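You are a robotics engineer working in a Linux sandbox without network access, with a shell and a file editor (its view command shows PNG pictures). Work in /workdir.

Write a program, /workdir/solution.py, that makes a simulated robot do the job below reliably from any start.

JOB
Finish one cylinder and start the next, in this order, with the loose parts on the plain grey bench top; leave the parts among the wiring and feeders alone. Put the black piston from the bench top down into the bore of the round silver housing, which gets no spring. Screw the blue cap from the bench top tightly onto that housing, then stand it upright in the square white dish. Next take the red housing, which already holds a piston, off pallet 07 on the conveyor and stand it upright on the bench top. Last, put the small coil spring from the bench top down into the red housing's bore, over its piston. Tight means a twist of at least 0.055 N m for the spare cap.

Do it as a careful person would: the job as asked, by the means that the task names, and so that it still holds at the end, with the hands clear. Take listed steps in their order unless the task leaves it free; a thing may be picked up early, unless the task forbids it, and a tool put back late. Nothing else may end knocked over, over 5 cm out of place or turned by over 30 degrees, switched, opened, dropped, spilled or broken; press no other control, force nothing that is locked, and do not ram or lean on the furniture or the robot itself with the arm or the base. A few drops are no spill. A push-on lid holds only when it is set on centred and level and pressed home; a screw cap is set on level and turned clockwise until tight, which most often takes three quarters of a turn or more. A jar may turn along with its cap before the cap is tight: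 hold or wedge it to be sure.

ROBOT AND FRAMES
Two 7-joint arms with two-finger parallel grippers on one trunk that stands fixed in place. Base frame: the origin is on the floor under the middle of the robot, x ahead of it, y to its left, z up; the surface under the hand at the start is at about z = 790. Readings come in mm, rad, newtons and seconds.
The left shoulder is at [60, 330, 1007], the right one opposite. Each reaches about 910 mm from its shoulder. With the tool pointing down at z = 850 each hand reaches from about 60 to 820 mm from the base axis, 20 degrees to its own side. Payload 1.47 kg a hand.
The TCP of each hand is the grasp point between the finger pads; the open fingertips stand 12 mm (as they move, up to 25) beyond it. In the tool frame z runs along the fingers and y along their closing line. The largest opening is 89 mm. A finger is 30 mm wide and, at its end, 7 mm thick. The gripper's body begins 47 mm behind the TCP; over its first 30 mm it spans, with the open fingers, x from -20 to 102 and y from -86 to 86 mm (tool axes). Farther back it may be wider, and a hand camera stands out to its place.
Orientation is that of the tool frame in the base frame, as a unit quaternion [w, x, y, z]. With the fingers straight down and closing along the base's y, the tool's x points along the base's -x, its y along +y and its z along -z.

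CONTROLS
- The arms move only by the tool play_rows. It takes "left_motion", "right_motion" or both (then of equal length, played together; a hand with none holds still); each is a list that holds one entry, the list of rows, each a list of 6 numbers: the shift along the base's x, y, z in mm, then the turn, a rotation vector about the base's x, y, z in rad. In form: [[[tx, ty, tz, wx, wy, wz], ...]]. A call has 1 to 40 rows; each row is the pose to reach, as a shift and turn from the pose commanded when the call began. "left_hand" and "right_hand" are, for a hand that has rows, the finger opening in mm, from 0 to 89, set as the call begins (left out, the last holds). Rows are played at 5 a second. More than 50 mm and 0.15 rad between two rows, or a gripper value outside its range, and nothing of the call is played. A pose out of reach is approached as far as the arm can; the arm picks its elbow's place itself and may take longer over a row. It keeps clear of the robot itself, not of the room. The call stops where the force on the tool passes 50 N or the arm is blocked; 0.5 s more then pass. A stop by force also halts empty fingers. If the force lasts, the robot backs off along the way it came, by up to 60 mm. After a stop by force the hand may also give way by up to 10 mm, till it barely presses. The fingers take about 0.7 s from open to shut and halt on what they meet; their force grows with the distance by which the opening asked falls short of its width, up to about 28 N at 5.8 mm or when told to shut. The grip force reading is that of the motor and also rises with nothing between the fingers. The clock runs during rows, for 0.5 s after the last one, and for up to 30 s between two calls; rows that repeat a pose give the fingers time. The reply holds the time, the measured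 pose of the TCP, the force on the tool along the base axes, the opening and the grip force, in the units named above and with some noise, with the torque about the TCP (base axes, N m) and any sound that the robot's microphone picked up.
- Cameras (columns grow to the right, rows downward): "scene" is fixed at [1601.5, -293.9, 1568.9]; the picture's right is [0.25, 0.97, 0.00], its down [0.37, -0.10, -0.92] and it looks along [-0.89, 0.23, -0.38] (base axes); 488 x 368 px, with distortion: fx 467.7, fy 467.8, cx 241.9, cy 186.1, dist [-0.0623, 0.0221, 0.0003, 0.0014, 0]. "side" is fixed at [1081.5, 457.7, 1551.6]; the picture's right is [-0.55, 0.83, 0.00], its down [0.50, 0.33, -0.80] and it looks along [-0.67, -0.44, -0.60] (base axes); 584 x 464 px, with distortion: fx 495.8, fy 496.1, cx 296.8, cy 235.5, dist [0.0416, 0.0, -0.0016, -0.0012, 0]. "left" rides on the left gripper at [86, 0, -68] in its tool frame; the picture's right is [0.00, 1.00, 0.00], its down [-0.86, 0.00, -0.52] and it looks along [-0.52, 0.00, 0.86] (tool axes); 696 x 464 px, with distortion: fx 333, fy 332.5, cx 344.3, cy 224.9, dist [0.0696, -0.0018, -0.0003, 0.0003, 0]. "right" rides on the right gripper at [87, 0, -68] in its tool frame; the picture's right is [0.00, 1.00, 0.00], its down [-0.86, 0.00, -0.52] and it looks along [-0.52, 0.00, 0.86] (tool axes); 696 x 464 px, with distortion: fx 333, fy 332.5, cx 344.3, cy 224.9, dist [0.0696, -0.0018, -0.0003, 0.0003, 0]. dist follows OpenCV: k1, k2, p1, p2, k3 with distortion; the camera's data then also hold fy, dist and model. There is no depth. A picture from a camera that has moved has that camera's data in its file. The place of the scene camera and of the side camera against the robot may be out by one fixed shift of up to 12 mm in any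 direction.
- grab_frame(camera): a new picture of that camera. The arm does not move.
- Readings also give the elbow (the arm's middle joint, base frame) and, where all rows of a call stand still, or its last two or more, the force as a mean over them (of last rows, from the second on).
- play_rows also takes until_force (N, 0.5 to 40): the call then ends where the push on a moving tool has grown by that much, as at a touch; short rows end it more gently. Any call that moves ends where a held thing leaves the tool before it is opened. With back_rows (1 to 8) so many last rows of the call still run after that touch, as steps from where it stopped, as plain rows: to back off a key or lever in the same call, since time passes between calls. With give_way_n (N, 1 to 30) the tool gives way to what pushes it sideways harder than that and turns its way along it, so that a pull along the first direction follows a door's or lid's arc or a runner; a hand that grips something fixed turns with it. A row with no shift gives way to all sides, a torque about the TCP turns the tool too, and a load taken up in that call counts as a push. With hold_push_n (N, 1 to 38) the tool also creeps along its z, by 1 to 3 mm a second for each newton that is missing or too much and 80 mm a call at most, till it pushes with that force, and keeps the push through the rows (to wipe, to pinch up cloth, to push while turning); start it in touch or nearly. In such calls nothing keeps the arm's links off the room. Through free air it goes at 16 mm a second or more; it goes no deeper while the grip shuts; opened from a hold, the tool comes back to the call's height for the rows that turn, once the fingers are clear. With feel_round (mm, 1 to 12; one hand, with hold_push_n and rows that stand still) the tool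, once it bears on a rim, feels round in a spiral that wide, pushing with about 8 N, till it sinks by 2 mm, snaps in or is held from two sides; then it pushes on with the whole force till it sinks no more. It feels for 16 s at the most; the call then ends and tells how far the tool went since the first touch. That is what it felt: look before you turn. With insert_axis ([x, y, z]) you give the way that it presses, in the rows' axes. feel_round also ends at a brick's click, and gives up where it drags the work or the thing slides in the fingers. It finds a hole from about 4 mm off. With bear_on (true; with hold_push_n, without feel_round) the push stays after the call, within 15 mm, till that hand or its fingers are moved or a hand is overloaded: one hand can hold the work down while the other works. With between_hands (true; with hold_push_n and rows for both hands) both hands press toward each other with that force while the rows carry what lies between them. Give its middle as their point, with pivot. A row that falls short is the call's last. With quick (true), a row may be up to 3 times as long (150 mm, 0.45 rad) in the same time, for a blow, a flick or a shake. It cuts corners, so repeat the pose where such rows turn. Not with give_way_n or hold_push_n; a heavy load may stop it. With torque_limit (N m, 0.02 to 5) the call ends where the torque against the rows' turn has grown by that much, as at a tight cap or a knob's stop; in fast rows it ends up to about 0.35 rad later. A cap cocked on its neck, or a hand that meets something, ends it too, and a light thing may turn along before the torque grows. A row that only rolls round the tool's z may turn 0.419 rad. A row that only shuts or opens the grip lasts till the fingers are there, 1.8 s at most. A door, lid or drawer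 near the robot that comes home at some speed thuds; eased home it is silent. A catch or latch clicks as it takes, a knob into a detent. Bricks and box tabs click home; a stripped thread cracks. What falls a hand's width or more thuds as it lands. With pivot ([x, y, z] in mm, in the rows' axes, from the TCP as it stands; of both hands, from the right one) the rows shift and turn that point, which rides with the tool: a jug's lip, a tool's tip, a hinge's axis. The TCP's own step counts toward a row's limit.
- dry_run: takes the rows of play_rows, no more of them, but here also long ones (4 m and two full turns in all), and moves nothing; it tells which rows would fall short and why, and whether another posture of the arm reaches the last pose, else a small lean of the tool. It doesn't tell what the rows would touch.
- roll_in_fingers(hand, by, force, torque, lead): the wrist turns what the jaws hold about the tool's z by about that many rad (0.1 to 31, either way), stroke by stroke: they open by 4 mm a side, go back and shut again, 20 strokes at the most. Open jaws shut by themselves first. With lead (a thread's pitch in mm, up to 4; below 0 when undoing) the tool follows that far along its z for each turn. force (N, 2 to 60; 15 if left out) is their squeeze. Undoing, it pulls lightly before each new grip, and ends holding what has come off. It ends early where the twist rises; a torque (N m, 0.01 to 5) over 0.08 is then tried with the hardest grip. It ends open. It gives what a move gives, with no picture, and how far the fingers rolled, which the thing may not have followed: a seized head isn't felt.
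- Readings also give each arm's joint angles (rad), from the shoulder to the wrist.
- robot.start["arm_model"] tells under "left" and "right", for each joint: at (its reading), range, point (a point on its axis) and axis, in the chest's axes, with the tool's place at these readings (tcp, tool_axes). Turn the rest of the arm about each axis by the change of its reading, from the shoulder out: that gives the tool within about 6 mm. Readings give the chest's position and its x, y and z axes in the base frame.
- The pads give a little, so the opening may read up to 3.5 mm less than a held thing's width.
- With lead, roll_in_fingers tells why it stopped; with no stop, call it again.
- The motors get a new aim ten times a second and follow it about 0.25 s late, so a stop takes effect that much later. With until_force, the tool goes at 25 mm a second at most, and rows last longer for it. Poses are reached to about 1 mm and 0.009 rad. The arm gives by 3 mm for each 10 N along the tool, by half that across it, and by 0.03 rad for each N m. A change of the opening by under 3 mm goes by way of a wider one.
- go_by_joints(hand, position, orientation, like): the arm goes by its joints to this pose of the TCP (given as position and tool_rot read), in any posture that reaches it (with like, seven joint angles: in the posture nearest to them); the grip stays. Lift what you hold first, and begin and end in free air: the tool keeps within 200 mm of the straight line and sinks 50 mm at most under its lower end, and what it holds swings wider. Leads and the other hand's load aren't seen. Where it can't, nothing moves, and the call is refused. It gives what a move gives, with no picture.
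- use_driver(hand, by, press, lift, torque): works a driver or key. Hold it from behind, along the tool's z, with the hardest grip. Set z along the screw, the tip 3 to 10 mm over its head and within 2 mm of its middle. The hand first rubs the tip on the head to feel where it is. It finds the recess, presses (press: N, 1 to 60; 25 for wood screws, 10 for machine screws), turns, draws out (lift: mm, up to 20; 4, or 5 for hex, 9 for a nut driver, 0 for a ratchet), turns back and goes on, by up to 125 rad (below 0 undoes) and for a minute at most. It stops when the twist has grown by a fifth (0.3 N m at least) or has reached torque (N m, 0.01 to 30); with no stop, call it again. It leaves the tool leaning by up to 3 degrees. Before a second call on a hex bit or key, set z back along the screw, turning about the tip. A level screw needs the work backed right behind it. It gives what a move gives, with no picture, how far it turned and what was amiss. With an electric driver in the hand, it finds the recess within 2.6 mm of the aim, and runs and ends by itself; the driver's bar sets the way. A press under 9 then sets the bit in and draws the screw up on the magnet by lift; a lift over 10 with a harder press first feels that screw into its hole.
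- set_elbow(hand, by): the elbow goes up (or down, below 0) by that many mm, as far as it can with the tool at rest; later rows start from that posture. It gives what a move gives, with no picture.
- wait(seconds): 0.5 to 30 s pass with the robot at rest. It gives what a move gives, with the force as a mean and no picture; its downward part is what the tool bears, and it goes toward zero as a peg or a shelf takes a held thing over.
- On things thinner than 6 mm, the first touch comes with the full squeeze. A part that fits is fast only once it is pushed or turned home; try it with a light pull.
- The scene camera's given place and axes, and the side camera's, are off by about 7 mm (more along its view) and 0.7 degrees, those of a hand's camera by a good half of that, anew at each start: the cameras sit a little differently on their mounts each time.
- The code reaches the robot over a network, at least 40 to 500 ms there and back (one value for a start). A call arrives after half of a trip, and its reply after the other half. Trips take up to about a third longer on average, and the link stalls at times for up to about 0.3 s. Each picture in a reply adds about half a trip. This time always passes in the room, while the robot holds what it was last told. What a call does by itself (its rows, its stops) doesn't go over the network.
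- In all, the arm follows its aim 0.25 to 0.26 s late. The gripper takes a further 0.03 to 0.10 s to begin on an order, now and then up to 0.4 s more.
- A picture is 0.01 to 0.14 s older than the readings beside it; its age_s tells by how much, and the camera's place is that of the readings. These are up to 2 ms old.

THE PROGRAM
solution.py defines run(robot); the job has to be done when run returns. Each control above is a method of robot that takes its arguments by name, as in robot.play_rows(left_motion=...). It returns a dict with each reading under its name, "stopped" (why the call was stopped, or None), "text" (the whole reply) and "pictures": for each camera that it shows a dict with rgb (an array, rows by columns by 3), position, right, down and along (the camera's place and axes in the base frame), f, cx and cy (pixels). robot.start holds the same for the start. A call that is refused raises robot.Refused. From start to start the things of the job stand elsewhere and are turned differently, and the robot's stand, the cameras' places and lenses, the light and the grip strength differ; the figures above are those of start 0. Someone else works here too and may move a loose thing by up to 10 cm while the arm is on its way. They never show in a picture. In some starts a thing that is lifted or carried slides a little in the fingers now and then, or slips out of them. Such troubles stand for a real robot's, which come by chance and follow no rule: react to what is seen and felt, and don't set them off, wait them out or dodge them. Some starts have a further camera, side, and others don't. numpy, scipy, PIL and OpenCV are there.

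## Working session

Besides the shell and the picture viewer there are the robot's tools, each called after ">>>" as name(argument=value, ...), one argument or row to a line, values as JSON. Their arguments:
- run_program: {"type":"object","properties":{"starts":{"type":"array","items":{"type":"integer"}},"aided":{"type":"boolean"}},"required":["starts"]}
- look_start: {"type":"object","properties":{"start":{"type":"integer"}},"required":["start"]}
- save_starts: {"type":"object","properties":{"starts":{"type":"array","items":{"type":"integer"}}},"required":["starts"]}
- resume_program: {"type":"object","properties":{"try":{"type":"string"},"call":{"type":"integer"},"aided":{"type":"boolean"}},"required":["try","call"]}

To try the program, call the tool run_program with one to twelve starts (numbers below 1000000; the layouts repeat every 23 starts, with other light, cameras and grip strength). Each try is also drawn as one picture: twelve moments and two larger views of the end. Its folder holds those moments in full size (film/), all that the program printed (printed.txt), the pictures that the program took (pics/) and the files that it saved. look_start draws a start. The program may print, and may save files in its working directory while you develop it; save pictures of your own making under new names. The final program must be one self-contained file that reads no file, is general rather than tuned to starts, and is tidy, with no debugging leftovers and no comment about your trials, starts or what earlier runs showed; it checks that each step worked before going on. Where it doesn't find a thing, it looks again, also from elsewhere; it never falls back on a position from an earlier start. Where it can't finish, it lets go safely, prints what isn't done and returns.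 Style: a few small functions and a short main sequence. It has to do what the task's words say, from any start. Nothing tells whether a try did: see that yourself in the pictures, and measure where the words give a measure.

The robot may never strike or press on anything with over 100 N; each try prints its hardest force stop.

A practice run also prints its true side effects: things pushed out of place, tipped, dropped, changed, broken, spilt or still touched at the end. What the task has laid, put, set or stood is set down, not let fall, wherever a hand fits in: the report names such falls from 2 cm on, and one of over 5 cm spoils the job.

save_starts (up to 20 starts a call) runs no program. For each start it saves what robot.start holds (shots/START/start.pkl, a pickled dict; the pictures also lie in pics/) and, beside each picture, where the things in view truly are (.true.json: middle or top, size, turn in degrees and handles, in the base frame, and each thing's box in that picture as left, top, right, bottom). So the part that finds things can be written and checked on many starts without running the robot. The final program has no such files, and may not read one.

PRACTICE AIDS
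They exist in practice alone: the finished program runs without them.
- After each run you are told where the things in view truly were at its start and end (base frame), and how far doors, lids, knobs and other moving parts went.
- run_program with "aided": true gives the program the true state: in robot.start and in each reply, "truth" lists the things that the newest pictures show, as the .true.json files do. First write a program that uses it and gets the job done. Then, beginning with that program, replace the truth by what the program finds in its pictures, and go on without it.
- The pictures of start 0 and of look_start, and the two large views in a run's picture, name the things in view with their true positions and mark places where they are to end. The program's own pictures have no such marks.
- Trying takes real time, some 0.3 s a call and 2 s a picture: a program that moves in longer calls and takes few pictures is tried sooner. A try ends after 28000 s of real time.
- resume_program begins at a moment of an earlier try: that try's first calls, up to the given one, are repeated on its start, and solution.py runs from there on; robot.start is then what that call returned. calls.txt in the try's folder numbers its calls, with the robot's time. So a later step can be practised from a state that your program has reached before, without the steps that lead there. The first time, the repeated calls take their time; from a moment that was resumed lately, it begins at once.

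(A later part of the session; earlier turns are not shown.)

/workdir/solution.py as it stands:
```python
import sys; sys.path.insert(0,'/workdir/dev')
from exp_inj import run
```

```bash
cd /workdir; cat dev/build.sh; cat dev/dev.sh; wc -l dev/main.py; sed -n 1,330p dev/main.py
```

```text
#!/bin/bash
grep -v -E "^\s+print\('[a-z ]+'," /workdir/dev/main.py > /workdir/solution.py; python -m py_compile /workdir/solution.py; grep -n 'print(' /workdir/solution.py; wc -l /workdir/solution.py
#!/bin/bash
printf "import sys; sys.path.insert(0,'/workdir/dev')\nfrom ${1:-wrap} import run\n" > /workdir/solution.py
912 dev/main.py
"""Finishes one cylinder (piston, cap, dish) and starts the next (red housing, spring).

Lengths are in mm and angles in degrees. A thing's place is its foot: the middle of its underside.
"""
from contextlib import suppress

import cv2
import numpy as np
from numpy.linalg import norm
from scipy.optimize import least_squares
from scipy.spatial.transform import Rotation

UP = np.array([0., 0., 1.])
BENCH = 790.          # first guess of the bench's height
MIDDLE = (410, 0)     # both arms reach well around here
CLEARANCE = 44        # a carried thing passes this high over the bench
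BORE_DEPTH = 25       # height of a housing's rim
CAP_HEIGHT = 8
CAPPED_HEIGHT = 29
ROD_TOP = 27          # of a piston in its housing
TIGHT = 0.09          # N m, with a margin over the 0.055 that is asked for
LOW_ELBOW = 1120      # below this the forearm comes near the bench
SHOULDER_LIMIT = 2.9                    # rad
EASY_POSTURE = [.6, .3, 0, 2, 0, 1]     # rad, all joints but the last

# How things look: colour channel, least score of a match, and layers (shade, radius, bottom, top)
# that are painted one over the other.
RINGS = [(-.3, 20, 0, 25), (1, 20, 25, 25), (-1, 17.75, 25, 25), (1, 12, 25, 25), (-.7, 10.5, 25, 25)]
LOOKS = {
    'piston': ('grey', .7, [(-1, 9.8, 0, 3.5), (-1, 4.2, 0, 24)]),
    'housing': ('grey', .5, RINGS),
    'cap': ('blue', .7, [(1, 20, 5.5, 8), (0, 4.5, 6, 6)]),
    'cylinder': ('blue', .55, [(1, 20, 26.5, 29), (0, 4.5, 27, 27)]),
    'dish': ('grey', .5, [(1, 40, 10, 10), (-.3, 37, 10, 10)]),
    'red housing': ('red', .5, [(1, 20, 0, 25), (0, 4.5, 20, 27)]),
    'rod': ('grey', .5, [(1, 4, 27, 27), (.3, 1.7, 27, 27)]),
    'spring': ('grey', .63, [(1, 7, 0, 17)]),
}
# How far the axis of a thing leans when it has fallen over. Its foot is then the point under its middle.
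LEANS = {'piston': 105, 'spring': 90, 'cap': 180}
ASKEW = 'askew'       # in place of a heading: the cap stands on its edge or lies on something
# How things are gripped: their width, and the fingertips' height over their foot.
GRIPS = {'piston': (8.7, 16), 'housing': (40, 12.5), 'cap': (40, 4.5), 'cylinder': (40, 14),
         'red housing': (40, 12.5), 'spring': (14, 10)}


class Trouble(Exception):
    """A step did not work out."""


class Blocked(Trouble):
    """An arm did not get where it was sent."""


class Missing(Trouble):
    """A thing was not found."""


class Hopeless(Exception):
    """Trying again would not help."""


# ---------------------------------------------------------------- seeing

def blur(image, sigma):
    return cv2.GaussianBlur(image, (0, 0), sigma)


def direction(heading):
    return np.array([np.cos(np.radians(heading)), np.sin(np.radians(heading)), 0])


def grid(centre, cells, res):
    """A level square of points around the centre."""
    x, y = np.mgrid[-cells:cells + 1, -cells:cells + 1] * res
    return np.dstack([x, y, 0 * x]) + centre


class View:
    """A hand camera's picture, with the camera's place corrected for the error of its mount."""

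    def __init__(self, picture, mount):
        self.picture = picture
        self.lens = np.array([[picture['f'], 0, picture['cx']], [0, picture['fy'], picture['cy']], [0, 0, 1]])
        self.remount(mount)
        rgb = picture['rgb'].astype(np.float32)
        r, g, b = np.moveaxis((rgb / 128) ** 2.2, 2, 0)
        self.channels = {'grey': rgb.mean(2) / np.median(rgb[:250].mean(2)),
                         'blue': (b - (r + g) / 2) / (r + g + b + .03),
                         'red': (r - np.maximum(g, b)) / (r + g + b + .03)}

    def remount(self, mount):
        axes = Rotation.from_matrix(np.transpose([self.picture[k] for k in ('right', 'down', 'along')]))
        self.eye = self.picture['position'] + axes.apply(mount[:3])
        self.axes = (axes * Rotation.from_rotvec(mount[3:6])).as_matrix()

    def project(self, points):
        x, y, z = np.moveaxis((points - self.eye) @ self.axes, -1, 0)
        x, y = x / np.maximum(z, 1), y / np.maximum(z, 1)
        k1, k2, p1, p2, k3 = self.picture['dist']
        r = np.minimum(x * x + y * y, 4)
        s = 1 + r * (k1 + r * (k2 + r * k3))
        u = x * s + 2 * p1 * x * y + p2 * (r + 2 * x * x)
        v = y * s + 2 * p2 * x * y + p1 * (r + 2 * y * y)
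        return np.float32(self.lens[0, 0] * u + self.lens[0, 2]), np.float32(self.lens[1, 1] * v + self.lens[1, 2])

    def shows(self, points):
        """Which points lie in the part of the picture that the fingers leave free."""
        u, v = self.project(points)
        rows, columns = self.picture['rgb'].shape[:2]
        return (u > 0) & (u < columns - 1) & (v > 0) & (v < .6 * rows)

    def sample(self, channel, points):
        return cv2.remap(self.channels[channel], *self.project(points), cv2.INTER_CUBIC, borderMode=cv2.BORDER_REPLICATE)

    def ring(self, channel, centre, radius):
        turns = np.linspace(0, 2 * np.pi, 48, endpoint=False)
        return self.sample(channel, centre + radius * np.dstack([np.cos(turns), np.sin(turns), 0 * turns]))

    def outline(self, channel, near):
        """Rays (camera axes) along the outline of the patch of that colour that is nearest to a point."""
        image = cv2.resize(self.channels[channel], None, fx=3, fy=3, interpolation=cv2.INTER_CUBIC)
        level = max((np.percentile(image, 99.9) + np.median(image)) / 2, .25)
        contours = cv2.findContours(np.uint8(image > level), cv2.RETR_EXTERNAL, cv2.CHAIN_APPROX_NONE)[0]
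        contours = [c for c in contours if cv2.contourArea(c) > max(2500, .85 * cv2.contourArea(cv2.convexHull(c)))]
        if not contours:
            raise Trouble(f'nothing {channel} is in view')
        pixels = max(contours, key=lambda c: cv2.pointPolygonTest(c, [3. * x for x in self.project(near)], True))
        pixels = (pixels[np.linspace(0, len(pixels) - 1, 120).astype(int)] - 1.) / 3
        rays = cv2.undistortPoints(pixels, self.lens, np.array(self.picture['dist']))[:, 0]
        return np.c_[rays, np.ones(len(rays))]


def miss(eye, rays, bottom, top):
    """By how much (x + iy) each ray misses a stretch of a thing's axis, all in that thing's frame."""
    slope = (rays[..., 0] + 1j * rays[..., 1]) / (rays[..., 2] + 1e-9)
    at_bottom = complex(*eye[:2]) + slope * (bottom - eye[2])
    rise = -(at_bottom * slope.conj()).real / (abs(slope) ** 2 + 1e-9)
    return at_bottom + slope * np.clip(rise, 0, top - bottom)


def fit_outlines(views, kind, foot, mount, doubt):
    """The foot and camera mount that best explain a coloured thing's outlines, and the misfit in pixels.

    doubt holds the standard deviations of the given mount (six numbers) and foot (three).
    """
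    channel, _, ((_, radius, bottom, top), *_) = LOOKS[kind]
    outlines = [view.outline(channel, foot) for view in views]
    start, doubt = np.r_[mount, foot, 0], np.r_[doubt, .5]      # the last is how far blur eats into an outline

    def errors(x):
        gaps = []
        for view, outline in zip(views, outlines):
            view.remount(x[:6])
            gap = abs(miss(view.eye - x[6:9], outline @ view.axes.T, bottom, top)) - radius
            gaps.append(gap * view.lens[0, 0] / norm(x[6:9] - view.eye) + x[9])
        return np.r_[np.concatenate(gaps), (x - start) / doubt]

    fit = least_squares(errors, start, x_scale=doubt)
    print('fit', fit.x[:3], np.degrees(fit.x[3:6]), fit.x[6:], fit.fun.std())
    return fit.x[6:9], fit.x[:6], fit.fun.std()


def edges(image, res):
    sigma = max(.6 / res, 1)
    return blur(image, sigma) - blur(image, 3 * sigma)


def grain(image, res, faint):
    """The direction of fine lines, be they bright or dark, as a doubled angle."""
    x, y = np.gradient(blur(image, max(.2 / res, .5)), res)
    weight = x * x + y * y + (faint * min(1, .5 / res)) ** 2
    return blur(np.dstack([(x * x - y * y) / weight, 2 * x * y / weight]), .8 / res)


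def coil_templates(eye, rays, res, heading):
    """The expected grain of the spring and the window to compare."""
    if heading is None:
        coils = [miss(eye, rays, z, z) + 1e-6 for z in np.linspace(.5, 16.5, 12)]
        lines = sum((c / abs(c)) ** 2 * np.exp(-(abs(c) - 6.5) ** 2 / 1.3) for c in coils)
        lines, window = lines / (abs(lines) + .7), abs(miss(eye, rays, 0, 17)) < 9.5
    else:
        lines = np.exp(2j * np.radians(heading)) * (abs(miss(eye, rays, 0, 17)) < 6.5)
        window = abs(miss(eye, rays, -4, 21)) < 11
    yield blur(np.float32(np.dstack([lines.real, lines.imag])), .8 / res), [window]


def solid_templates(kind, eye, rays, res):
    """The expected edges of a thing and the windows to compare; for the square dish, at each turn."""
    layers = [(shade, radius, miss(eye, rays, *span)) for shade, radius, *span in LOOKS[kind][2]]
    for turn in np.exp(1j * np.radians(np.arange(0, 90, 3))) if kind == 'dish' else [1]:
        image = np.zeros(rays.shape[:2], np.float32)
        for shade, radius, offset in layers:
            x, y = abs((offset * turn).real), abs((offset * turn).imag)
            distance = np.maximum(x, y) if kind == 'dish' else abs(offset)
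            image += np.clip((radius - distance) / res + .5, 0, 1) * (shade - image)
        image = edges(image, res)
        window = blur(abs(image), 1 / res) > .08 * abs(image).max()
        yield image, [window & (x > y), window & (x <= y)] if kind == 'dish' else [window]


def templates(kind, eye, points, foot, res, heading):
    eye, rays = eye - foot, points - eye
    if heading is not None:
        axes = Rotation.from_euler('ZY', [heading, LEANS[kind]], degrees=True).as_matrix()
        eye, rays = (eye - 7 * UP) @ axes + LOOKS[kind][2][-1][3] / 2 * UP, rays @ axes
    return coil_templates(eye, rays, res, heading) if kind == 'spring' else solid_templates(kind, eye, rays, res)


def match(view, kind, guess, span, res, heading=None):
    """The score (up to 1) and foot of the best match within span of the guess: upright, or lying at a heading."""
    channel, _, layers = LOOKS[kind]
    centre = guess + UP * layers[0][3]
    reach, size = round(span / res), round((layers[0][1] * 1.4 + 14) / res)
    image = view.sample(channel, grid(centre, reach + size, res))
    faint = .06 if heading is None else .15     # a lying spring casts a striped shadow
    image, noise = (grain(image, res, faint), .1) if kind == 'spring' else (edges(image, res), .01)
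    image = np.atleast_3d(image)
    power = (image ** 2).sum(2) + noise ** 2
    score = 0
    for expected, windows in templates(kind, view.eye, grid(centre, size, res), guess, res, heading):
        parts = [(np.atleast_3d(expected) * w[..., None], np.float32(w)) for w in windows]
        score = np.maximum(score, np.min([
            cv2.matchTemplate(image, part, cv2.TM_CCORR)
            / np.sqrt((part ** 2).sum() * cv2.matchTemplate(power, w, cv2.TM_CCORR)) for part, w in parts], 0))
    score *= view.shows(grid(centre, reach, res))
    i, j = np.add(np.unravel_index(score[1:-1, 1:-1].argmax(), (2 * reach - 1,) * 2), 1)
    fine = [(a - c) / min(2 * (a - 2 * b + c), -1e-9) for a, b, c in (score[i - 1:i + 2, j], score[i, j - 1:j + 2])]
    return float(score[i, j]), guess + res * np.r_[np.clip(fine, -1, 1) + [i - reach, j - reach], 0]


def match_fallen(view, kind, guess):
    """The score, foot and heading of the thing on its side or, for the cap, upside down."""
    score, foot, heading = max(((*match(view, kind, guess, 30, .4, h), h) for h in range(0, 360, 10)), key=lambda m: m[0])
    if kind == 'cap':       # its top is plain and its underside ribbed
        shades = [view.ring('grey', foot + CAP_HEIGHT * UP, radius).mean() for radius in range(8, 18)]
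        is_true = np.std(shades) > .04 * np.mean(shades)
    else:                   # what also matches beside it is a long edge
        is_true = all(match(view, kind, foot + 18 * direction(heading + s), 1, .4, heading)[0] < score / 2 for s in (-90, 90))
    print('fallen', kind, round(score, 2), is_true, foot, heading)
    return is_true * (score + .17 * (kind == 'spring')), foot, heading


def identify(view, kind, guess, handled):
    """The foot and heading of the thing in a close view; no heading if it stands, no foot if it is not there.

    A thing that was handled may have fallen over or landed on another.
    """
    found = [match_fallen(view, kind, guess)] if handled and kind in LEANS else []
    for lift in [0, 3, 9, 15, 20, 25][:{'spring': 1, 'cap': 3}.get(kind, 6) if handled else 1]:
        score, foot = match(view, kind, guess + lift * UP, 20, .8)
        if kind != 'dish':
            score, foot = match(view, kind, foot, 2, .3)
        found.append((score - .07 * (lift > 0), foot, None))
    score, foot, heading = max(found, key=lambda f: f[0])
    print('identify', kind, round(score, 2), foot - guess * UP, heading)
    if kind == 'cap' and handled and score < LOOKS[kind][1]:
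        points = grid(guess + 20 * UP, 32, 1.)
        blue = points[view.sample('blue', points) > .45]
        if len(blue) > 200:
            return blue.mean(0) - 20 * UP, ASKEW
    is_piston = kind == 'spring' and heading is None and match(view, 'rod', foot - 3 * UP, 3, .25)[0] > .43
    return foot if score > LOOKS[kind][1] and not is_piston else None, heading


def clutter(view, centre, span):
    """Points on the bench around the centre, and how much there is to see at each."""
    points = grid(centre + 4 * UP, span, 1.)
    return points, np.maximum(abs(edges(view.sample('grey', points), 1)) - .006, 0)


def on_plain_bench(view, kind, foot):
    points, busy = clutter(view, foot, 90)
    gap = norm(points - foot, axis=2) - 1.4 * LOOKS[kind][2][0][1]
    return np.mean(blur(busy, 3)[(gap > 8) & (gap < 32) & view.shows(points)] > .002) < .6


def sightings(views, kind, height, lost_at):
    """Places that may hold the thing, the likeliest first: on the plain bench, or near where it was lost."""
    span, res = (110, 1.5) if kind == 'dish' else (38, .8)
    found = []
    for view in views:
        for tile in grid([*view.eye[:2], height], 380 // span // 2 + 1, 2 * span - 6).reshape(-1, 3):
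            if view.shows(grid(tile, 2, span / 2)).any():
                score, foot = match(view, kind, tile, span, res)
                is_near = lost_at is not None and norm(foot - lost_at) < 120
                if score > .58 * LOOKS[kind][1] and (is_near or on_plain_bench(view, kind, foot)):
                    found.append((score, foot))
    return [foot for _, foot in sorted(found, key=lambda f: -f[0])]


def specks(views, near):
    """Places on the bench where something small lies by itself in whatever pose, the nearest first."""
    found = []
    for view in views:
        points, busy = clutter(view, np.r_[view.eye[:2], near[2]], 300)
        _, _, boxes, middles = cv2.connectedComponentsWithStats(np.uint8(blur(busy, 2) > .016))
        places = [points[round(y), round(x)] for (*_, wide, high, area), (x, y) in zip(boxes, middles)
                  if 260 < area < 1500 and max(wide, high) < 62]
        found += [place for place in places if view.shows(place) and on_plain_bench(view, 'spring', place)]
    return sorted(found, key=lambda place: norm(place - near))


# ---------------------------------------------------------------- moving

def orientation(yaw, tilt, roll=0):
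    """Fingers down and camera toward the robot, then leaned forward by tilt and turned by yaw."""
    return Rotation.from_euler('ZYX', [yaw, -tilt, roll], degrees=True) * Rotation.from_euler('Y', np.pi)


def fingertips(opening):
    """How far the fingertips stand beyond the TCP."""
    return np.interp(opening, [0, 13, 25, 38, 45, 60, 89], [24.8, 25.3, 25.1, 24.2, 23.5, 21.3, 12.2])


class Arm:
    def __init__(self, robot, side):
        self.robot, self.side, self.reply = robot, side, robot.start
        self.sign = 1 if side == 'left' else -1
        self.shoulder = np.array([60, 330 * self.sign])
        self.mount = np.zeros(6)
        self.load = None
        self.hang = np.zeros(3)     # the load's foot in the tool frame
        self.yaw = self.tilt = 0.
        self.resync()

    def read(self, name):
        return np.array(self.reply[f'{self.side}_{name}'])

    def resync(self):
```

```bash
cd /workdir; sed -n 330,660p dev/main.py
```

```text
    def resync(self):
        """Takes the measured pose as the commanded one."""
        self.aim, self.turn = self.read('position'), Rotation.from_quat(np.roll(self.read('tool_rot'), -1))
        yaw, pitch, roll = (self.turn * orientation(0, 0)).as_euler('ZYX', degrees=True)
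        self.yaw, self.lean = self.yaw + (yaw - self.yaw + 180) % 360 - 180, (-pitch, roll)

    def strain(self, place):
        """How far a place is from where the arm works best."""
        return abs(norm(place[:2] - self.shoulder) - 470)

    def reaches(self, place):
        return self.strain(place) < 230

    def easy_yaw(self, place, extra=0):
        """A yaw well within the wrist's range at that place; extra may be from -90 to 200."""
        x, y = place[:2] - self.shoulder
        return np.degrees(np.arctan2(y, x)) + self.sign * (110 + extra)

    def move(self, to=None, yaw=None, tilt=None, step=None, grip=None, **options):
        """Moves in a straight line; tells why it stopped early, if it did."""
        step = step or (15 if self.load else 40)
        self.tilt = self.tilt if tilt is None else tilt
        start = np.r_[self.aim, self.yaw, self.lean]
        goal = np.r_[self.aim if to is None else to, self.yaw if yaw is None else yaw, self.tilt, 0]
        count = int(max(norm((goal - start)[:3]) / step, norm((goal - start)[3:]) / 7.5)) + 1
        if grip is not None:
            options[f'{self.side}_hand'] = float(grip)
        calls = 1 + max(count // 41, int(abs(goal[3] - start[3]) // 165))
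        for poses in np.array_split(np.linspace(start, goal, count + 1)[1:], calls):
            rows = [np.r_[p[:3] - self.aim, (orientation(*p[3:]) * self.turn.inv()).as_rotvec()].tolist() for p in poses]
            self.reply = self.robot.play_rows(**{f'{self.side}_motion': [rows]}, **options)
            self.aim, self.yaw, self.lean = poses[-1, :3], poses[-1, 3], poses[-1, 4:]
            self.turn = orientation(self.yaw, *self.lean)
            stopped = self.reply['stopped']
            if stopped or norm(self.read('position') - self.aim) > 8:
                self.resync()
                return stopped or 'fell short'

    def go(self, to=None, yaw=None, tilt=None, **options):
        """A move through free air, which has to arrive with its load."""
        for _ in range(3):
            stopped = self.move(to, yaw, tilt, **options)
            self.check_load()
            if stopped and stopped != 'fell short' and 'left the tool' not in stopped:  # said of a touched thing too
                break
            if stopped == 'fell short' or self.read('elbow')[2] < LOW_ELBOW:
                self.ease_posture()
            if not stopped:
                return
        raise Blocked(f'the {self.side} arm did not get through: {stopped}')

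    def ease_posture(self):
        """Unwinds the shoulder, well up in the air, if it is at the end of its range; else raises the elbow."""
        place, joints = self.aim, self.read('joint angles')
        if abs(joints[0]) < SHOULDER_LIMIT:
            self.reply = self.robot.set_elbow(hand=self.side, by=200)
        elif not self.move(np.r_[.8 * place[:2] + .2 * self.shoulder, place[2] + 150]):
            pose = {'position': self.read('position').tolist(), 'orientation': self.read('tool_rot').tolist()}
            self.reply = self.robot.go_by_joints(hand=self.side, like=[*EASY_POSTURE, joints[6]], **pose)
            self.resync()
            self.move(place)
        print('eased', joints, self.read('joint angles'), self.read('elbow'))

    def check_load(self):
        if self.load and not self.holds(self.load):
            raise Trouble(f'the {self.load} slipped out of the fingers')

    def holds(self, kind):
        return -4 < self.read('grip_width') - GRIPS[kind][0] < 2.5

    def settle(self, to):
        """Goes to a point, and corrects what the servos leave over."""
        self.go(to)
        for _ in range(2):
            error = self.read('position') - to
            if norm(error) < .9:
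                break
            self.aim = self.aim + .4 * error
            self.go(to)

    def feel_down(self, to, force=3):
        """Creeps to the point; tells whether something was touched on the way."""
        touched = self.move(to, step=1.5, until_force=force)
        self.check_load()
        return bool(touched)

    def touch_top(self, top, yaw):
        """Sets the fingertips on a cap whose top should be there; gives its true height."""
        tcp = top + fingertips(20) * UP
        self.go([*tcp[:2], self.aim[2]], yaw, 0, grip=20)
        self.settle(tcp + 10 * UP)
        if not self.feel_down(tcp - 5 * UP):
            raise Trouble('the cap is not where it was')
        return self.read('position')[2] - fingertips(20)

    def gauge_load(self, rim):
        """Touches the load on a rim, off its middle, to learn how low it hangs."""
        spot = rim + self.turn.apply([0, 5, 0])
        self.settle(self.over(spot + 12 * UP))
        if not self.feel_down(self.over(spot - 6 * UP)):
            raise Trouble('the housing is not where it was')
        print('gauge', self.foot() - rim)
        self.hang = self.hang + self.turn.inv().apply((rim[2] - self.foot()[2]) * UP)

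    def sink(self, height):
        """Lowers the load's foot toward that height for as long as it yields."""
        last = np.inf
        while self.aim[2] < last - .4:
            last = self.aim[2]
            if not self.feel_down([*self.aim[:2], self.over(height * UP)[2]]):
                break

    def feel_in(self, mouth, depth, play):
        """Lowers the load's foot that deep into a mouth, by light touches where the mouth most likely is."""
        spots = grid(mouth, 24, .25)
        away = norm(spots - mouth, axis=2)
        odds = np.exp(-(away / .6) ** 2) + .01 * np.exp(-(away / 3.5) ** 2)
        if self.foot()[2] > mouth[2] + 10:
            self.settle(self.over(mouth + 14 * UP))
            self.feel_down(self.over(mouth + 4 * UP))
        for _ in range(20):
            spot = spots.reshape(-1, 3)[blur(odds, 3).argmax()]
            self.settle(self.over(np.r_[spot[:2], max(self.foot()[2], mouth[2]) + 2.5]))
            self.sink(mouth[2] - depth)
            print('feel', self.load, spot - mouth, self.foot() - mouth)
            if self.foot()[2] < mouth[2] - .45 * depth:
                return
            odds *= 1 - .9 * np.exp(-(norm((spots - self.foot())[..., :2], axis=2) / play) ** 4)
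        raise Trouble(f'the {self.load} does not go in')

    def rise(self, height):
        if self.aim[2] < height - 3:
            self.go([*self.aim[:2], height], step=15)

    def look(self, place, offset, yaw=None, tilt=0, **options):
        """A picture with the place at that offset from the TCP, in tool axes."""
        yaw = self.easy_yaw(place) if yaw is None else yaw
        self.go(place - orientation(yaw, tilt).apply(offset), yaw, tilt, **options)
        return View(self.robot.grab_frame(camera=self.side)['pictures'][self.side], self.mount)

    def look_closely(self, place, kind):
        """A picture from close by, with the load low and beside the thing."""
        height = CLEARANCE + self.hang[2] if self.load else 85
        side = np.sign(direction(self.easy_yaw(place) + 90) @ (place - self.aim))
        return self.look(place, (30, 80 * side, height) if kind == 'dish' else (55, 0, height))

    def foot(self):
        """Where the load's foot is."""
        return self.read('position') + self.turn.apply(self.hang)

    def over(self, foot):
        """The TCP's place that puts the load's foot there."""
        return foot - self.turn.apply(self.hang)


class Cell:
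    """The two arms, and what is known of the things on the bench."""

    def __init__(self, robot):
        self.robot = robot
        self.left, self.right = self.arms = Arm(robot, 'left'), Arm(robot, 'right')
        self.bench = BENCH
        self.places = {}
        self.headings = {}
        self.handled = {'cylinder'}
        self.views = []
        self.surveys = 0
        self.twist = 0

    @property
    def middle(self):
        return np.array([*MIDDLE, self.bench])

    def park(self, arm):
        spot = np.array([280, 400 * arm.sign, self.bench + 360])
        if arm.load:
            arm.move([*arm.aim[:2], self.bench], step=3, until_force=3)
            self.release(arm)
        if norm(arm.aim - spot) > 20:
            arm.rise(self.bench + 85)
            arm.move(spot, arm.easy_yaw(spot, -60), 0, grip=89)

    def use(self, *places, arm=None):
        """The loaded arm, else one that reaches the first place and suits all; the other one gets out of its way."""
        arm = arm or min(self.arms, key=lambda a: (not a.load, not a.reaches(places[0]), max(map(a.strain, places))))
        self.park(self.right if arm is self.left else self.left)
        return arm

    def survey(self):
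        """Pictures of the whole working area, from other places each time."""
        height, shift = [(190, 0), (140, 40), (250, -30)][self.surveys % 3]
        self.surveys += 1
        self.views = []
        for arm, y in ((self.right, -230), (self.left, 110)):
            self.use(arm=arm)
            for x in np.linspace(270, 720 - height, 700 // height):
                view = arm.look(np.array([x, y + shift, self.bench]), (0, 0, height), 10 * arm.sign, grip=89)
                self.views.append((arm, view))

    def likely(self, kind, views, count):
        """That many places in those views that may hold the thing; twice as many if it may have fallen over."""
        taken = [self.places[k] for k in ('cylinder', 'red housing') if kind == 'spring' and k in self.places]
        places, lists = [], [sightings(views, kind, self.bench, self.places.get(kind))]
        if kind in self.handled and kind in LEANS:
            lists.insert(0, specks(views, self.places.get(kind, self.middle)))
        for number, candidates in enumerate(lists, 1):
            for place in candidates:
                is_new = all(norm((place - other)[:2]) > 22 for other in taken + places)
                if is_new and any(arm.reaches(place) for arm in self.arms) and len(places) < number * count:
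                    places.append(place)
        return places

    def surveyed(self, kind):
        for arm, view in self.views:
            view.remount(arm.mount)
        return self.likely(kind, [view for _, view in self.views], 10 if kind == 'spring' else 3)

    def guesses(self, kind):
        """Yields places worth a close look: the last known, those around it, then anywhere."""
        known = [self.places[kind]] if kind in self.places else self.surveyed(kind)
        if known:
            yield known[0]
            with suppress(Blocked):
                yield from self.likely(kind, [self.use(known[0]).look(known[0], (-20, 0, 190))], 2)
            yield from known[1:]
        for _ in range(0 if self.left.load or self.right.load else 2):
            self.survey()
            yield from self.surveyed(kind)

    def find(self, kind, *goals):
        """Locates a thing by a close look, with an arm that suits the goals too; gives that arm and its view."""
        for guess in self.guesses(kind):
            for _ in range(3):
                guess, foot = np.r_[guess[:2], self.bench], None
                with suppress(Blocked):
                    arm = self.use(guess, *goals)
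                    if arm.reaches(guess):
                        view = arm.look_closely(guess, kind)
                        foot, heading = identify(view, kind, guess, kind in self.handled)
                if foot is None:
                    break
                if norm((foot - guess)[:2]) < 8:
                    self.places[kind], self.headings[kind] = foot, heading
                    return arm, view
                guess = foot
        self.places.pop(kind, None)
        raise Missing(f'the {kind} cannot be found')

    def calibrate(self, arm):
        """Finds the error of a hand camera's mount, and the bench's height, by looking at the cap and touching it."""
        cap = self.places.pop('cap', None)
        if cap is None:
            self.survey()
            cap = next(self.guesses('cap'), None)
        if cap is None:
            raise Missing('the cap cannot be found')
        self.use(arm=arm)
        poses = [((-30, 60, 150), -90, 0), ((40, 0, 85), -90, 0), ((0, -40, 85), 0, 0),
                 ((0, -50, 120), 0, -25), ((40, 30, 85), 80, 0), ((0, 0, 105), 80, 20)]
        twist = 20 * ((self.surveys - 1) % 4)       # other views after a failed attempt
        views = [arm.look(cap, offset, arm.easy_yaw(cap, extra + twist), tilt, grip=89) for offset, extra, tilt in poses]
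        doubt = [5, 5, 8, .008, .008, .008, 30, 30]
        cap, _, misfit = fit_outlines(views, 'cap', cap, arm.mount, doubt + [3])
        if misfit > .7:
            raise Trouble('the views of the cap disagree')
        cap[2] = arm.touch_top(cap + CAP_HEIGHT * UP, arm.easy_yaw(cap, 40)) - CAP_HEIGHT
        self.places['cap'], arm.mount, _ = fit_outlines(views, 'cap', cap, arm.mount, doubt + [.001])
        self.bench = cap[2]
        arm.rise(self.bench + 85)

    def free_yaw(self, arm, view, kind):
        """The yaw at which the fingers have most room beside the thing."""
        foot, half = self.places[kind], GRIPS[kind][0] / 2
        points, busy = clutter(view, foot, 60)
        for _, radius, *span in LOOKS[kind][2]:
            busy[abs(miss(view.eye - foot, points - view.eye, 0, span[1])) < radius + 6] = 0
        offset = (points - foot) @ [1, 1j, 0]

        def cost(extra):
            local = offset * np.exp(-1j * np.radians(arm.easy_yaw(foot, extra)))
            return busy[(abs(local.real) < 19) & (abs(local.imag) < half + 26)].sum() + abs(extra) / 90

        return arm.easy_yaw(foot, min(range(-90, 90, 15), key=cost))

    def grip(self, arm, kind, foot, yaw, tilt=0, height=None):
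        """Takes hold of the thing at that foot and lifts it."""
        width, height = GRIPS[kind][0], height or GRIPS[kind][1]
        self.handled.add(kind)
        turn = orientation(yaw, tilt)
        tcp = foot + height * UP - turn.apply([0, 0, fingertips(width)])
        arm.go([*tcp[:2], min(arm.aim[2], tcp[2] + 65)], yaw, tilt, grip=width + 16)
        arm.settle(tcp + (34 - height) * UP)
        if arm.feel_down(tcp, force=5):
            raise Trouble(f'something is in the way beside the {kind}')
        arm.settle(tcp)
        arm.move(grip=0)
        if not arm.holds(kind):
            raise Trouble(f'the fingers missed the {kind}')
        arm.load, arm.hang = kind, turn.inv().apply(foot - arm.read('position')) * [1, 0, 1]
        self.places.pop(kind, None)
        arm.rise(tcp[2] + CLEARANCE)

    def pick(self, kind, goal=None):
        """Picks a thing up from the bench with an arm that also reaches the goal, and gives that arm."""
        if goal and goal not in self.places:
            self.find(goal)
        target = self.places.get(goal, self.middle)
        may_be_hidden = kind in self.handled and kind in self.places and goal in GRIPS
        try:
            arm, view = self.find(kind, target)
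        except Missing:
            if may_be_hidden:
                self.uncover(goal)
            raise
        if self.headings[kind] is not None:
            self.set_right(arm, view, kind, goal)
            raise Trouble(f'the {kind} had landed badly')
        self.grip(arm, kind, self.places[kind], self.free_yaw(arm, view, kind))
        if not arm.reaches(target):
            raise Trouble(f'the {kind} has to go to the other arm')
        return arm

    def release(self, arm):
        if arm.load and arm.foot()[2] < self.bench + CLEARANCE + 5:
            self.places[arm.load] = np.r_[arm.foot()[:2], self.bench]
        arm.move(grip=min(arm.read('grip_width') + 12, 89))
        arm.load = None
        arm.rise(self.bench + 85)

    def set_down(self, arm, foot):
        """Lowers the load till it stands there, and lets go."""
```

```bash
cd /workdir; sed -n 660,960p dev/main.py
```

```text
        """Lowers the load till it stands there, and lets go."""
        arm.go(arm.over(foot + CLEARANCE * UP))
        arm.go(arm.over(foot + 20 * UP), step=10)
        if not arm.feel_down(arm.over(foot - 10 * UP)):
            raise Trouble(f'the {arm.load} met no support')
        self.release(arm)

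    def free_spot(self, arm, shift=(0, 0, 0)):
        """A free spot of the bench that both arms reach, near its middle or that far from it."""
        centre = self.middle + shift
        view = arm.look(centre, (0, 0, 190), arm.easy_yaw(centre, 20), arm.tilt)
        points, busy = clutter(view, centre, 140)
        busy[~view.shows(points)] = .03
        away = norm((points - centre)[..., :2], axis=2)
        cost = blur(busy, 26) * 1000 + away / 500 + (away > 80) * 1000
        return np.r_[points.reshape(-1, 3)[cost.argmin(), :2], self.bench]

    def stand(self, arm):
        self.set_down(arm, self.free_spot(arm))

    def set_right(self, arm, view, kind, housing):
        """Deals with a thing that has fallen over, or onto or against the housing that it is meant for."""
        foot = self.places[kind]
        gap = norm(foot - self.places[housing])
        if gap < 17 and self.headings[kind] == ASKEW:
            self.seat_cap(arm, foot)
        elif gap < 38:
            self.uncover(housing)
        elif self.headings[kind] == ASKEW:      # pressed from above, a cap on its edge falls right side up
            arm.go(foot + 85 * UP, grip=0)
            arm.feel_down(foot + (CAP_HEIGHT + 5 + fingertips(0)) * UP, force=8)
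        else:
            self.stand_up(arm, view, kind)

    def seat_cap(self, arm, foot):
        """Squeezes the housing and the cap on it from two sides, so that the cap drops into its seat."""
        for extra in (0, 90, 0):
            arm.go(foot + 85 * UP, arm.easy_yaw(foot, extra), grip=72)
            if not arm.feel_down(foot + (GRIPS['housing'][1] + fingertips(40)) * UP, force=5):
                arm.move(grip=0)
            arm.move(grip=72)
            arm.move(foot + 85 * UP)
        self.places['housing'] = foot
        top = arm.touch_top(foot + CAPPED_HEIGHT * UP, arm.yaw)
        print('seated', top - self.bench)
        if top < self.bench + CAPPED_HEIGHT + 2:
            self.places['cylinder'] = self.places.pop('housing')

    def stand_up(self, arm, view, kind):
        """Grips a fallen thing across its axis, and leans the hand back till the thing tips onto its base."""
        foot = self.places[kind]
        if kind == 'cap':
            yaw, ahead, height, first, last = self.free_yaw(arm, view, kind), 13, 6.3, 24, -75
        else:
            extra = (arm.sign * (self.headings[kind] + 180 - arm.easy_yaw(foot)) + 110) % 360 - 110
            yaw, ahead, height, first, last = arm.easy_yaw(foot, np.clip(extra, -95, 235)), -8, 3.5, 8, -58
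        spot = self.free_spot(arm)
        self.grip(arm, kind, foot + ahead * direction(yaw), yaw, first, height)
        arm.go(arm.over(spot + CLEARANCE * UP), arm.easy_yaw(spot, 20))
        arm.hang[0] -= 17
        arm.go(tilt=last)
        self.set_down(arm, spot)

    def uncover(self, housing):
        """Takes a housing away from what leans on it, and tips off what lies on it."""
        spot = self.free_spot(self.use(self.middle))
        arm = self.pick(housing)
        arm.go(arm.aim - 15 * UP, tilt=-55)
        arm.go(arm.aim + 15 * UP, tilt=0)
        self.set_down(arm, spot)

    def empty_hands(self):
        """Leaves both hands empty and clear of the bench."""
        for arm in self.arms:
            if arm.load and arm.holds(arm.load):
                arm.rise(self.bench + CLEARANCE + arm.hang[2])
                self.stand(arm)
            elif arm.load or arm.aim[2] < self.bench + 80:
                self.release(arm)


# ---------------------------------------------------------------- the steps and their checks

def get_ready(cell):
    for arm in cell.arms:
        if not arm.mount.any():
            cell.calibrate(arm)


def is_ready(cell):
    return all(arm.mount.any() for arm in cell.arms)


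def insert_piston(cell):
    arm = cell.pick('piston', 'housing')
    cell.find('housing')
    arm.feel_in(cell.places['housing'] + BORE_DEPTH * UP, 13.5, .7)
    cell.release(arm)


def piston_is_in(cell):
    """The rod shows black in the middle of the bore, and nothing covers the bore's bright edge."""
    _, view = cell.find('housing')
    rod = view.ring('grey', cell.places['housing'] + ROD_TOP * UP, 3)
    edge = view.ring('grey', cell.places['housing'] + BORE_DEPTH * UP, 11.2)
    print('piston in', np.median(rod) / np.median(edge), np.percentile(edge, 10) / np.median(edge))
    return np.median(rod) < .28 * np.median(edge) < .5 * np.percentile(edge, 10)


def screw_cap_on(cell):
    arm = cell.pick('cap', 'housing')
    cell.find('housing')
    rim = cell.places['housing'] + BORE_DEPTH * UP
    arm.gauge_load(rim)
    arm.feel_in(rim, 5, 1.2)
    arm.move(yaw=arm.yaw - 90, hold_push_n=6)
    arm.resync()
    sunk = rim[2] - arm.foot()[2]
    print('turned', sunk)
    cell.release(arm)
    if sunk > 2.5:
        cell.places['cylinder'] = cell.places.pop('housing')


def cap_is_on(cell):
    return 'cylinder' in cell.places


def tighten_cap(cell):
    """Presses the cylinder onto the bench, so that it holds, and turns the cap under the fingertips."""
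    arm, _ = cell.find('cylinder')
    top = np.r_[cell.places['cylinder'][:2], cell.bench + CAPPED_HEIGHT]
    arm.touch_top(top, arm.easy_yaw(top, 20 + arm.sign * 100))
    print('top', arm.read('position')[2] - fingertips(20) - top[2])
    for _ in range(3):
        arm.move(hold_push_n=30)
    twists = [0, 0]
    while len(twists) < 7 or min(twists[-2:]) < TIGHT and len(twists) < 9:
        arm.move(yaw=arm.yaw - 30, hold_push_n=30)
        twists.append(arm.read('wrist_torque')[2])
    print('twist', twists[2:], arm.read('position') - top - fingertips(20) * UP)
    is_seated = arm.read('position')[2] - fingertips(20) < top[2] + 1.5
    cell.twist = min(twists[-2:]) if is_seated else 0
    arm.resync()
    arm.go(arm.aim + 20 * UP, step=4)
    arm.rise(cell.bench + 85)


def cap_is_tight(cell):
    return cell.twist >= TIGHT


def fill_dish(cell):
    arm = cell.pick('cylinder', 'dish')
    cell.find('dish')
    cell.set_down(arm, cell.places['dish'] + 3 * UP)


def dish_is_filled(cell):
    cell.find('cylinder')
    cell.find('dish')
    return norm((cell.places['cylinder'] - cell.places['dish'])[:2]) < 14


def locate_on_pallet(cell, arm):
    """The red housing's foot, from two far views and a close one; None if it is not on the conveyor."""
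    doubt = [1e-6] * 6 + [300] * 3
    for shift in (0, -50, 40):
        arm.rise(min(arm.aim[2] + 70, cell.bench + 280))
        arm.go([420, 100, cell.bench + 360], grip=89)
        views = [arm.look(np.array([x, y + shift, cell.bench + 360]), (0, 0, 0), yaw, 15)
                 for x, y, yaw in ((520, 170, 40), (480, 330, 10))]
        with suppress(Trouble):
            foot = views[1].eye + views[1].axes @ views[1].outline('red', arm.aim - 180 * UP).mean(0) * 350
            foot, _, misfit = fit_outlines(views, 'red housing', foot, arm.mount, doubt)
            if misfit < 2 and foot[2] > cell.bench + 100:
                arm.go(yaw=arm.easy_yaw(foot, 65), tilt=-25)
                views.append(arm.look(foot, (15, 0, 100), arm.yaw, arm.tilt))
                foot, _, misfit = fit_outlines(views, 'red housing', foot, arm.mount, doubt)
                if misfit < 2:
                    return foot


def fetch_red_housing(cell):
    arm = cell.use(arm=cell.left)
    spot = cell.free_spot(arm, (40, 80, 0))
    foot = locate_on_pallet(cell, arm)
    if foot is None:
        cell.stand(cell.pick('red housing'))
    else:
        cell.grip(arm, 'red housing', foot, arm.yaw, arm.tilt)
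        arm.go([*(foot + .45 * (spot - foot))[:2], arm.aim[2]], arm.easy_yaw(spot, 65))     # clear of the conveyor
        cell.set_down(arm, spot)


def red_housing_stands(cell):
    if 'red housing' not in cell.places:
        return False
    _, view = cell.find('red housing')
    if match(view, 'rod', cell.places['red housing'], 4, .25)[0] < LOOKS['rod'][1]:
        raise Hopeless('the red housing is upside down or has lost its piston')
    return True


def insert_spring(cell):
    arm = cell.pick('spring', 'red housing')
    _, view = cell.find('red housing')
    housing = cell.places['red housing']
    rod = match(view, 'rod', housing, 4, .25)[1]
    arm.feel_in(housing + .8 * (rod - housing) + ROD_TOP * UP, 9.5, .9)
    cell.release(arm)


def spring_is_in(cell):
    """The coils hide the bore's red wall all round the rod."""
    _, view = cell.find('red housing')
    housing = cell.places['red housing']
    score, rod = match(view, 'rod', housing, 4, .25)
    coils, edge = view.ring('red', rod + 23 * UP, 6), view.ring('red', housing + BORE_DEPTH * UP, 11.2)
    print('spring in', score, np.percentile(coils, 80) / np.median(edge))
    return score > LOOKS['rod'][1] and np.percentile(coils, 80) < .25 * np.median(edge)


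STEPS = [(get_ready, is_ready), (insert_piston, piston_is_in), (screw_cap_on, cap_is_on), (tighten_cap, cap_is_tight),
         (fill_dish, dish_is_filled), (fetch_red_housing, red_housing_stands), (insert_spring, spring_is_in)]


def achieve(cell, step, is_done):
    """Repeats a step till its check holds; tells whether that came about."""
    for tries_left in range(10, -1, -1):
        try:
            cell.empty_hands()
            if is_done(cell):
                return True
            if tries_left:
                step(cell)
        except (Trouble, cell.robot.Refused) as trouble:
            print(f'{step.__name__}: {trouble}')
        except Hopeless as reason:
            print(f'{step.__name__}: {reason}')
            break
    return False


def run(robot):
    cell = Cell(robot)
    for number, (step, is_done) in enumerate(STEPS):
        if not achieve(cell, step, is_done):
            print('Not done: ' + ', '.join(step.__name__ for step, _ in STEPS[number:]))
            break
    for arm in cell.arms:
        with suppress(Trouble, robot.Refused):
            cell.park(arm)
```

```bash
cd /workdir; cat dev/st.sh; ls -d */ | head -80; dev/st.sh 051; grep -h -E "seated|twist" */051*/*/trace.txt 2>/dev/null | head -40
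```

```text
#!/bin/bash
# one line of key numbers per run
for d in /workdir/runs/$1*; do python3 - $d <<'P'
import sys,re
L=open(sys.argv[1]+'/trace.txt').read().split('\n')
def nums(l): return [float(x) for x in re.findall(r'-?\d+\.\d*(?:e-?\d+)?|-?\d+',l.replace('np.float64','').replace('np.float32',''))]
o=[sys.argv[1].split('/')[-1]];p=None
fits=[nums(l) for l in L if l.startswith('>>> fit')]
o.append('bench '+' '.join('%.1f'%f[8] for f in fits if len(f)>10 and f[8]<900)+' red '+' '.join('%.1f'%f[-1] for f in fits if len(f)>10 and f[8]>900))
for l in L:
    if l.startswith('>>> feel'):
        k=l.split()[2];o.append((f'| {k} ' if k!=p else '')+'%.1f'%nums(l)[-1]);p=k
    elif l.startswith('>>> gauge'): o.append('| g %.1f'%nums(l)[-1]);p=None
    elif l.startswith('>>> turned'): o.append('sunk %.1f'%nums(l)[-1])
    elif l.startswith('>>> top'): o.append('top %.1f'%nums(l)[-1])
    elif l.startswith('>>> twist'): o.append('tw '+' '.join('%.2f'%x for x in nums(l)[:-3]))
    elif l.startswith('>>> piston in'): o.append('(%.2f %.2f)'%tuple(nums(l)))
    elif l.startswith('>>> spring in'): o.append('(%.2f %.2f)'%tuple(nums(l)))
print(' '.join(o))
P
done
__pycache__/
dev/
pics/
runs/
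shots/
start0/
v/
051_start11 bench 788.8 789.9 789.0 790.0 red  (0.39 0.98) | piston -13.7 (0.19 0.97) top 0.7 tw 0.05 0.11 0.12 0.10 0.12
051_start15 bench 788.2 790.0 788.9 789.9 red  (0.60 0.95) | piston -13.8 (0.17 0.96) top 1.0 tw 0.01 0.16 0.06 0.13 0.08 0.09 0.09
051_start19 bench 789.0 789.9 788.4 789.9 red  (0.55 0.96) | piston -1.7 -13.3 (0.17 0.92)
051_start2 bench 788.7 790.0 789.0 790.0 red  (0.48 0.92) | piston -14.1 (0.18 0.96) top 0.8 tw 0.02 0.11 0.14 0.08 0.06 0.11 0.11
```

```bash
cd /workdir; dev/dev.sh wrap; cat solution.py; cat dev/wrap.py; cat dev/ev.sh; cat dev/sc.sh; cat dev/tr.sh
```

```text
import sys; sys.path.insert(0,'/workdir/dev')
from wrap import run
"""dev wrapper: logs calls, pictures and truth to files"""
import sys,pickle,builtins,traceback,numpy as np,cv2
sys.path.insert(0,'/workdir/dev')
np.set_printoptions(precision=2,suppress=True,linewidth=200)
cv2.setNumThreads(1)
import main
NAMES={'piston':'large piston','housing':'housing','cap':'spare cap','cylinder':'housing','dish':'weighing dish','red housing':'red','spring':'coil spring'}
class Spy:
    def __init__(s,robot):
        s.robot=robot;s.start=robot.start;s.Refused=robot.Refused;s.f=open('trace.txt','w');s.n=0;s.pics=[];s.T={};s.last={};s.cells=[];s.note(robot.start)
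    def note(s,r):
        for t in r.get('truth') or []:
            if 'centre' not in t and t['name']!='weighing dish': continue
            n=t['name'];p=np.array(t.get('centre') or t['top'],float)
            if n=='large-bore housing':
                reds=[np.array(u['top'][:2]) for u in r['truth'] if u['name']=='housing red']
                silv=[np.array(u['top'][:2]) for u in r['truth'] if u['name']=='housing silver']
                if any(np.linalg.norm(q-p[:2])<14 for q in reds): n='red'
                elif any(np.linalg.norm(q-p[:2])<14 for q in silv): n='housing'
                else: n='red' if p[2]>900 or ('red' in s.T and np.linalg.norm(s.T['red'][0]-p)<15) else 'housing'
            s.T[n]=(p,t.get('tilt'),t.get('yaw'))
    def log(s,*a): print(*a,file=s.f,flush=True)
    def __getattr__(s,name):
        f=getattr(s.robot,name)
        def call(**k):
            r=f(**k);s.n+=1;s.note(r)
            if name=='grab_frame':
                s.pics.append(dict(n=s.n,pic=r['pictures'][k['camera']],hand=k['camera'],truth=r.get('truth')))
                now={n:v for n,v in s.T.items() if n in NAMES.values()}
                ch={n:v for n,v in now.items() if n not in s.last or np.abs(s.last[n][0]-v[0]).max()>2.5 or (s.last[n][1] or 0)!=(v[1] or 0)}
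                s.last.update(ch)
                s.log(s.n,'PIC',len(s.pics)-1,k['camera'],' '.join(f'{n}:{v[0].astype(int)}t{v[1]}' for n,v in ch.items()))
                for a in (s.cells[0].arms if s.cells else []):
                    if a.load and NAMES[a.load] in s.T:
                        p,t,_=s.T[NAMES[a.load]];half={'piston':12,'cap':4,'cylinder':12.5,'red housing':12.5,'spring':8.5}[a.load]
                        s.log('>>> inhand',a.load,a.turn.inv().apply(p-half*main.UP-a.foot()).round(1),'tilt',t)
            else:
                h='left' if 'left_motion' in k or k.get('hand')=='left' else 'right'
                o={a:b for a,b in k.items() if 'motion' not in a}
                s.log(s.n,r['t'],h[0],np.array(r[h+'_position']),'F',np.array(r[h+'_contact_force']),'Tz',r[h+'_wrist_torque'][2],'g',r[h+'_grip_width'],'q7',r[h+'_joint angles'][6],np.round(r[h+'_joint angles'][:6],1),o or '',r['stopped'] or '',r['text'].split('chest axes')[1].partition('\n')[2][:160].replace('\n',' '))
            return r
        return call
def run(robot,entry=None):
    spy=Spy(robot);cells=spy.cells
    def pr(*a): spy.log('>>>',*a); (builtins.print(*a) if len(a)==1 else None)
    main.print=pr
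    m0=main.identify
    def identify(view,kind,guess,handled):
        f,h=m0(view,kind,guess,handled)
        t=spy.T.get(NAMES.get(kind))
        if f is not None: spy.log('   match',kind,'0.99',f,'err',(f-t[0])[:2] if t else '')
        return f,h
    main.identify=identify
    i0=main.Cell.__init__
    def init(c,r): i0(c,r);cells.append(c)
    main.Cell.__init__=init
    try: (entry or main.run)(spy)
    finally:
        mounts={a.side:a.mount for a in cells[0].arms} if cells else {}
        for p in spy.pics:
            p['pic']=dict(p['pic']);p['pic']['rgb']=cv2.imencode('.png',p['pic']['rgb'])[1]
        pickle.dump(dict(pics=spy.pics,mounts=mounts,bench=cells[0].bench if cells else 790),open('pics.pkl','wb'))
#!/bin/bash
for d in /workdir/runs/$1*; do echo "== $d"; grep -E "${2:-PIC [0-9]+ [a-z]+ .|left the tool|>>> [a-z_]+: |>>> not}" $d/trace.txt | tail -n +${3:-2} | sed 's/large piston/piston/; s/weighing //; s/coil //; s/spare //; s/stopped in row.*left the tool.*/LEFT TOOL/; s/ F \[.*Tz [-0-9.]*//; s/  */ /g' | cut -c1-140; done
#!/bin/bash
# accepted / rejected identify scores
cat /workdir/runs/$1*/trace.txt | python3 -c "
import sys,re,collections
L=sys.stdin.read().split('\n');R=collections.defaultdict(list)
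for i,l in enumerate(L):
    m=re.match(r'>>> identify (.*?) (-?\d[\.\d]*) \[',l)
    if m: R[m[1],L[i+1].startswith('   match')].append(float(m[2]))
for k in sorted(R): v=sorted(R[k]);print(k,len(v),v[:6] if k[1] else v[-10:])
"
#!/bin/bash
# short trace of a run
sed -E 's/ q7 [-0-9.]+ \[[^]]*\]//; s/ Tz [-0-9.]+//; s/(large piston|weighing dish|red):\[[^]]*\]t[A-Za-z0-9]*//g; s/ +/ /g' /workdir/runs/$1*/trace.txt | cut -c1-${2:-125}
```

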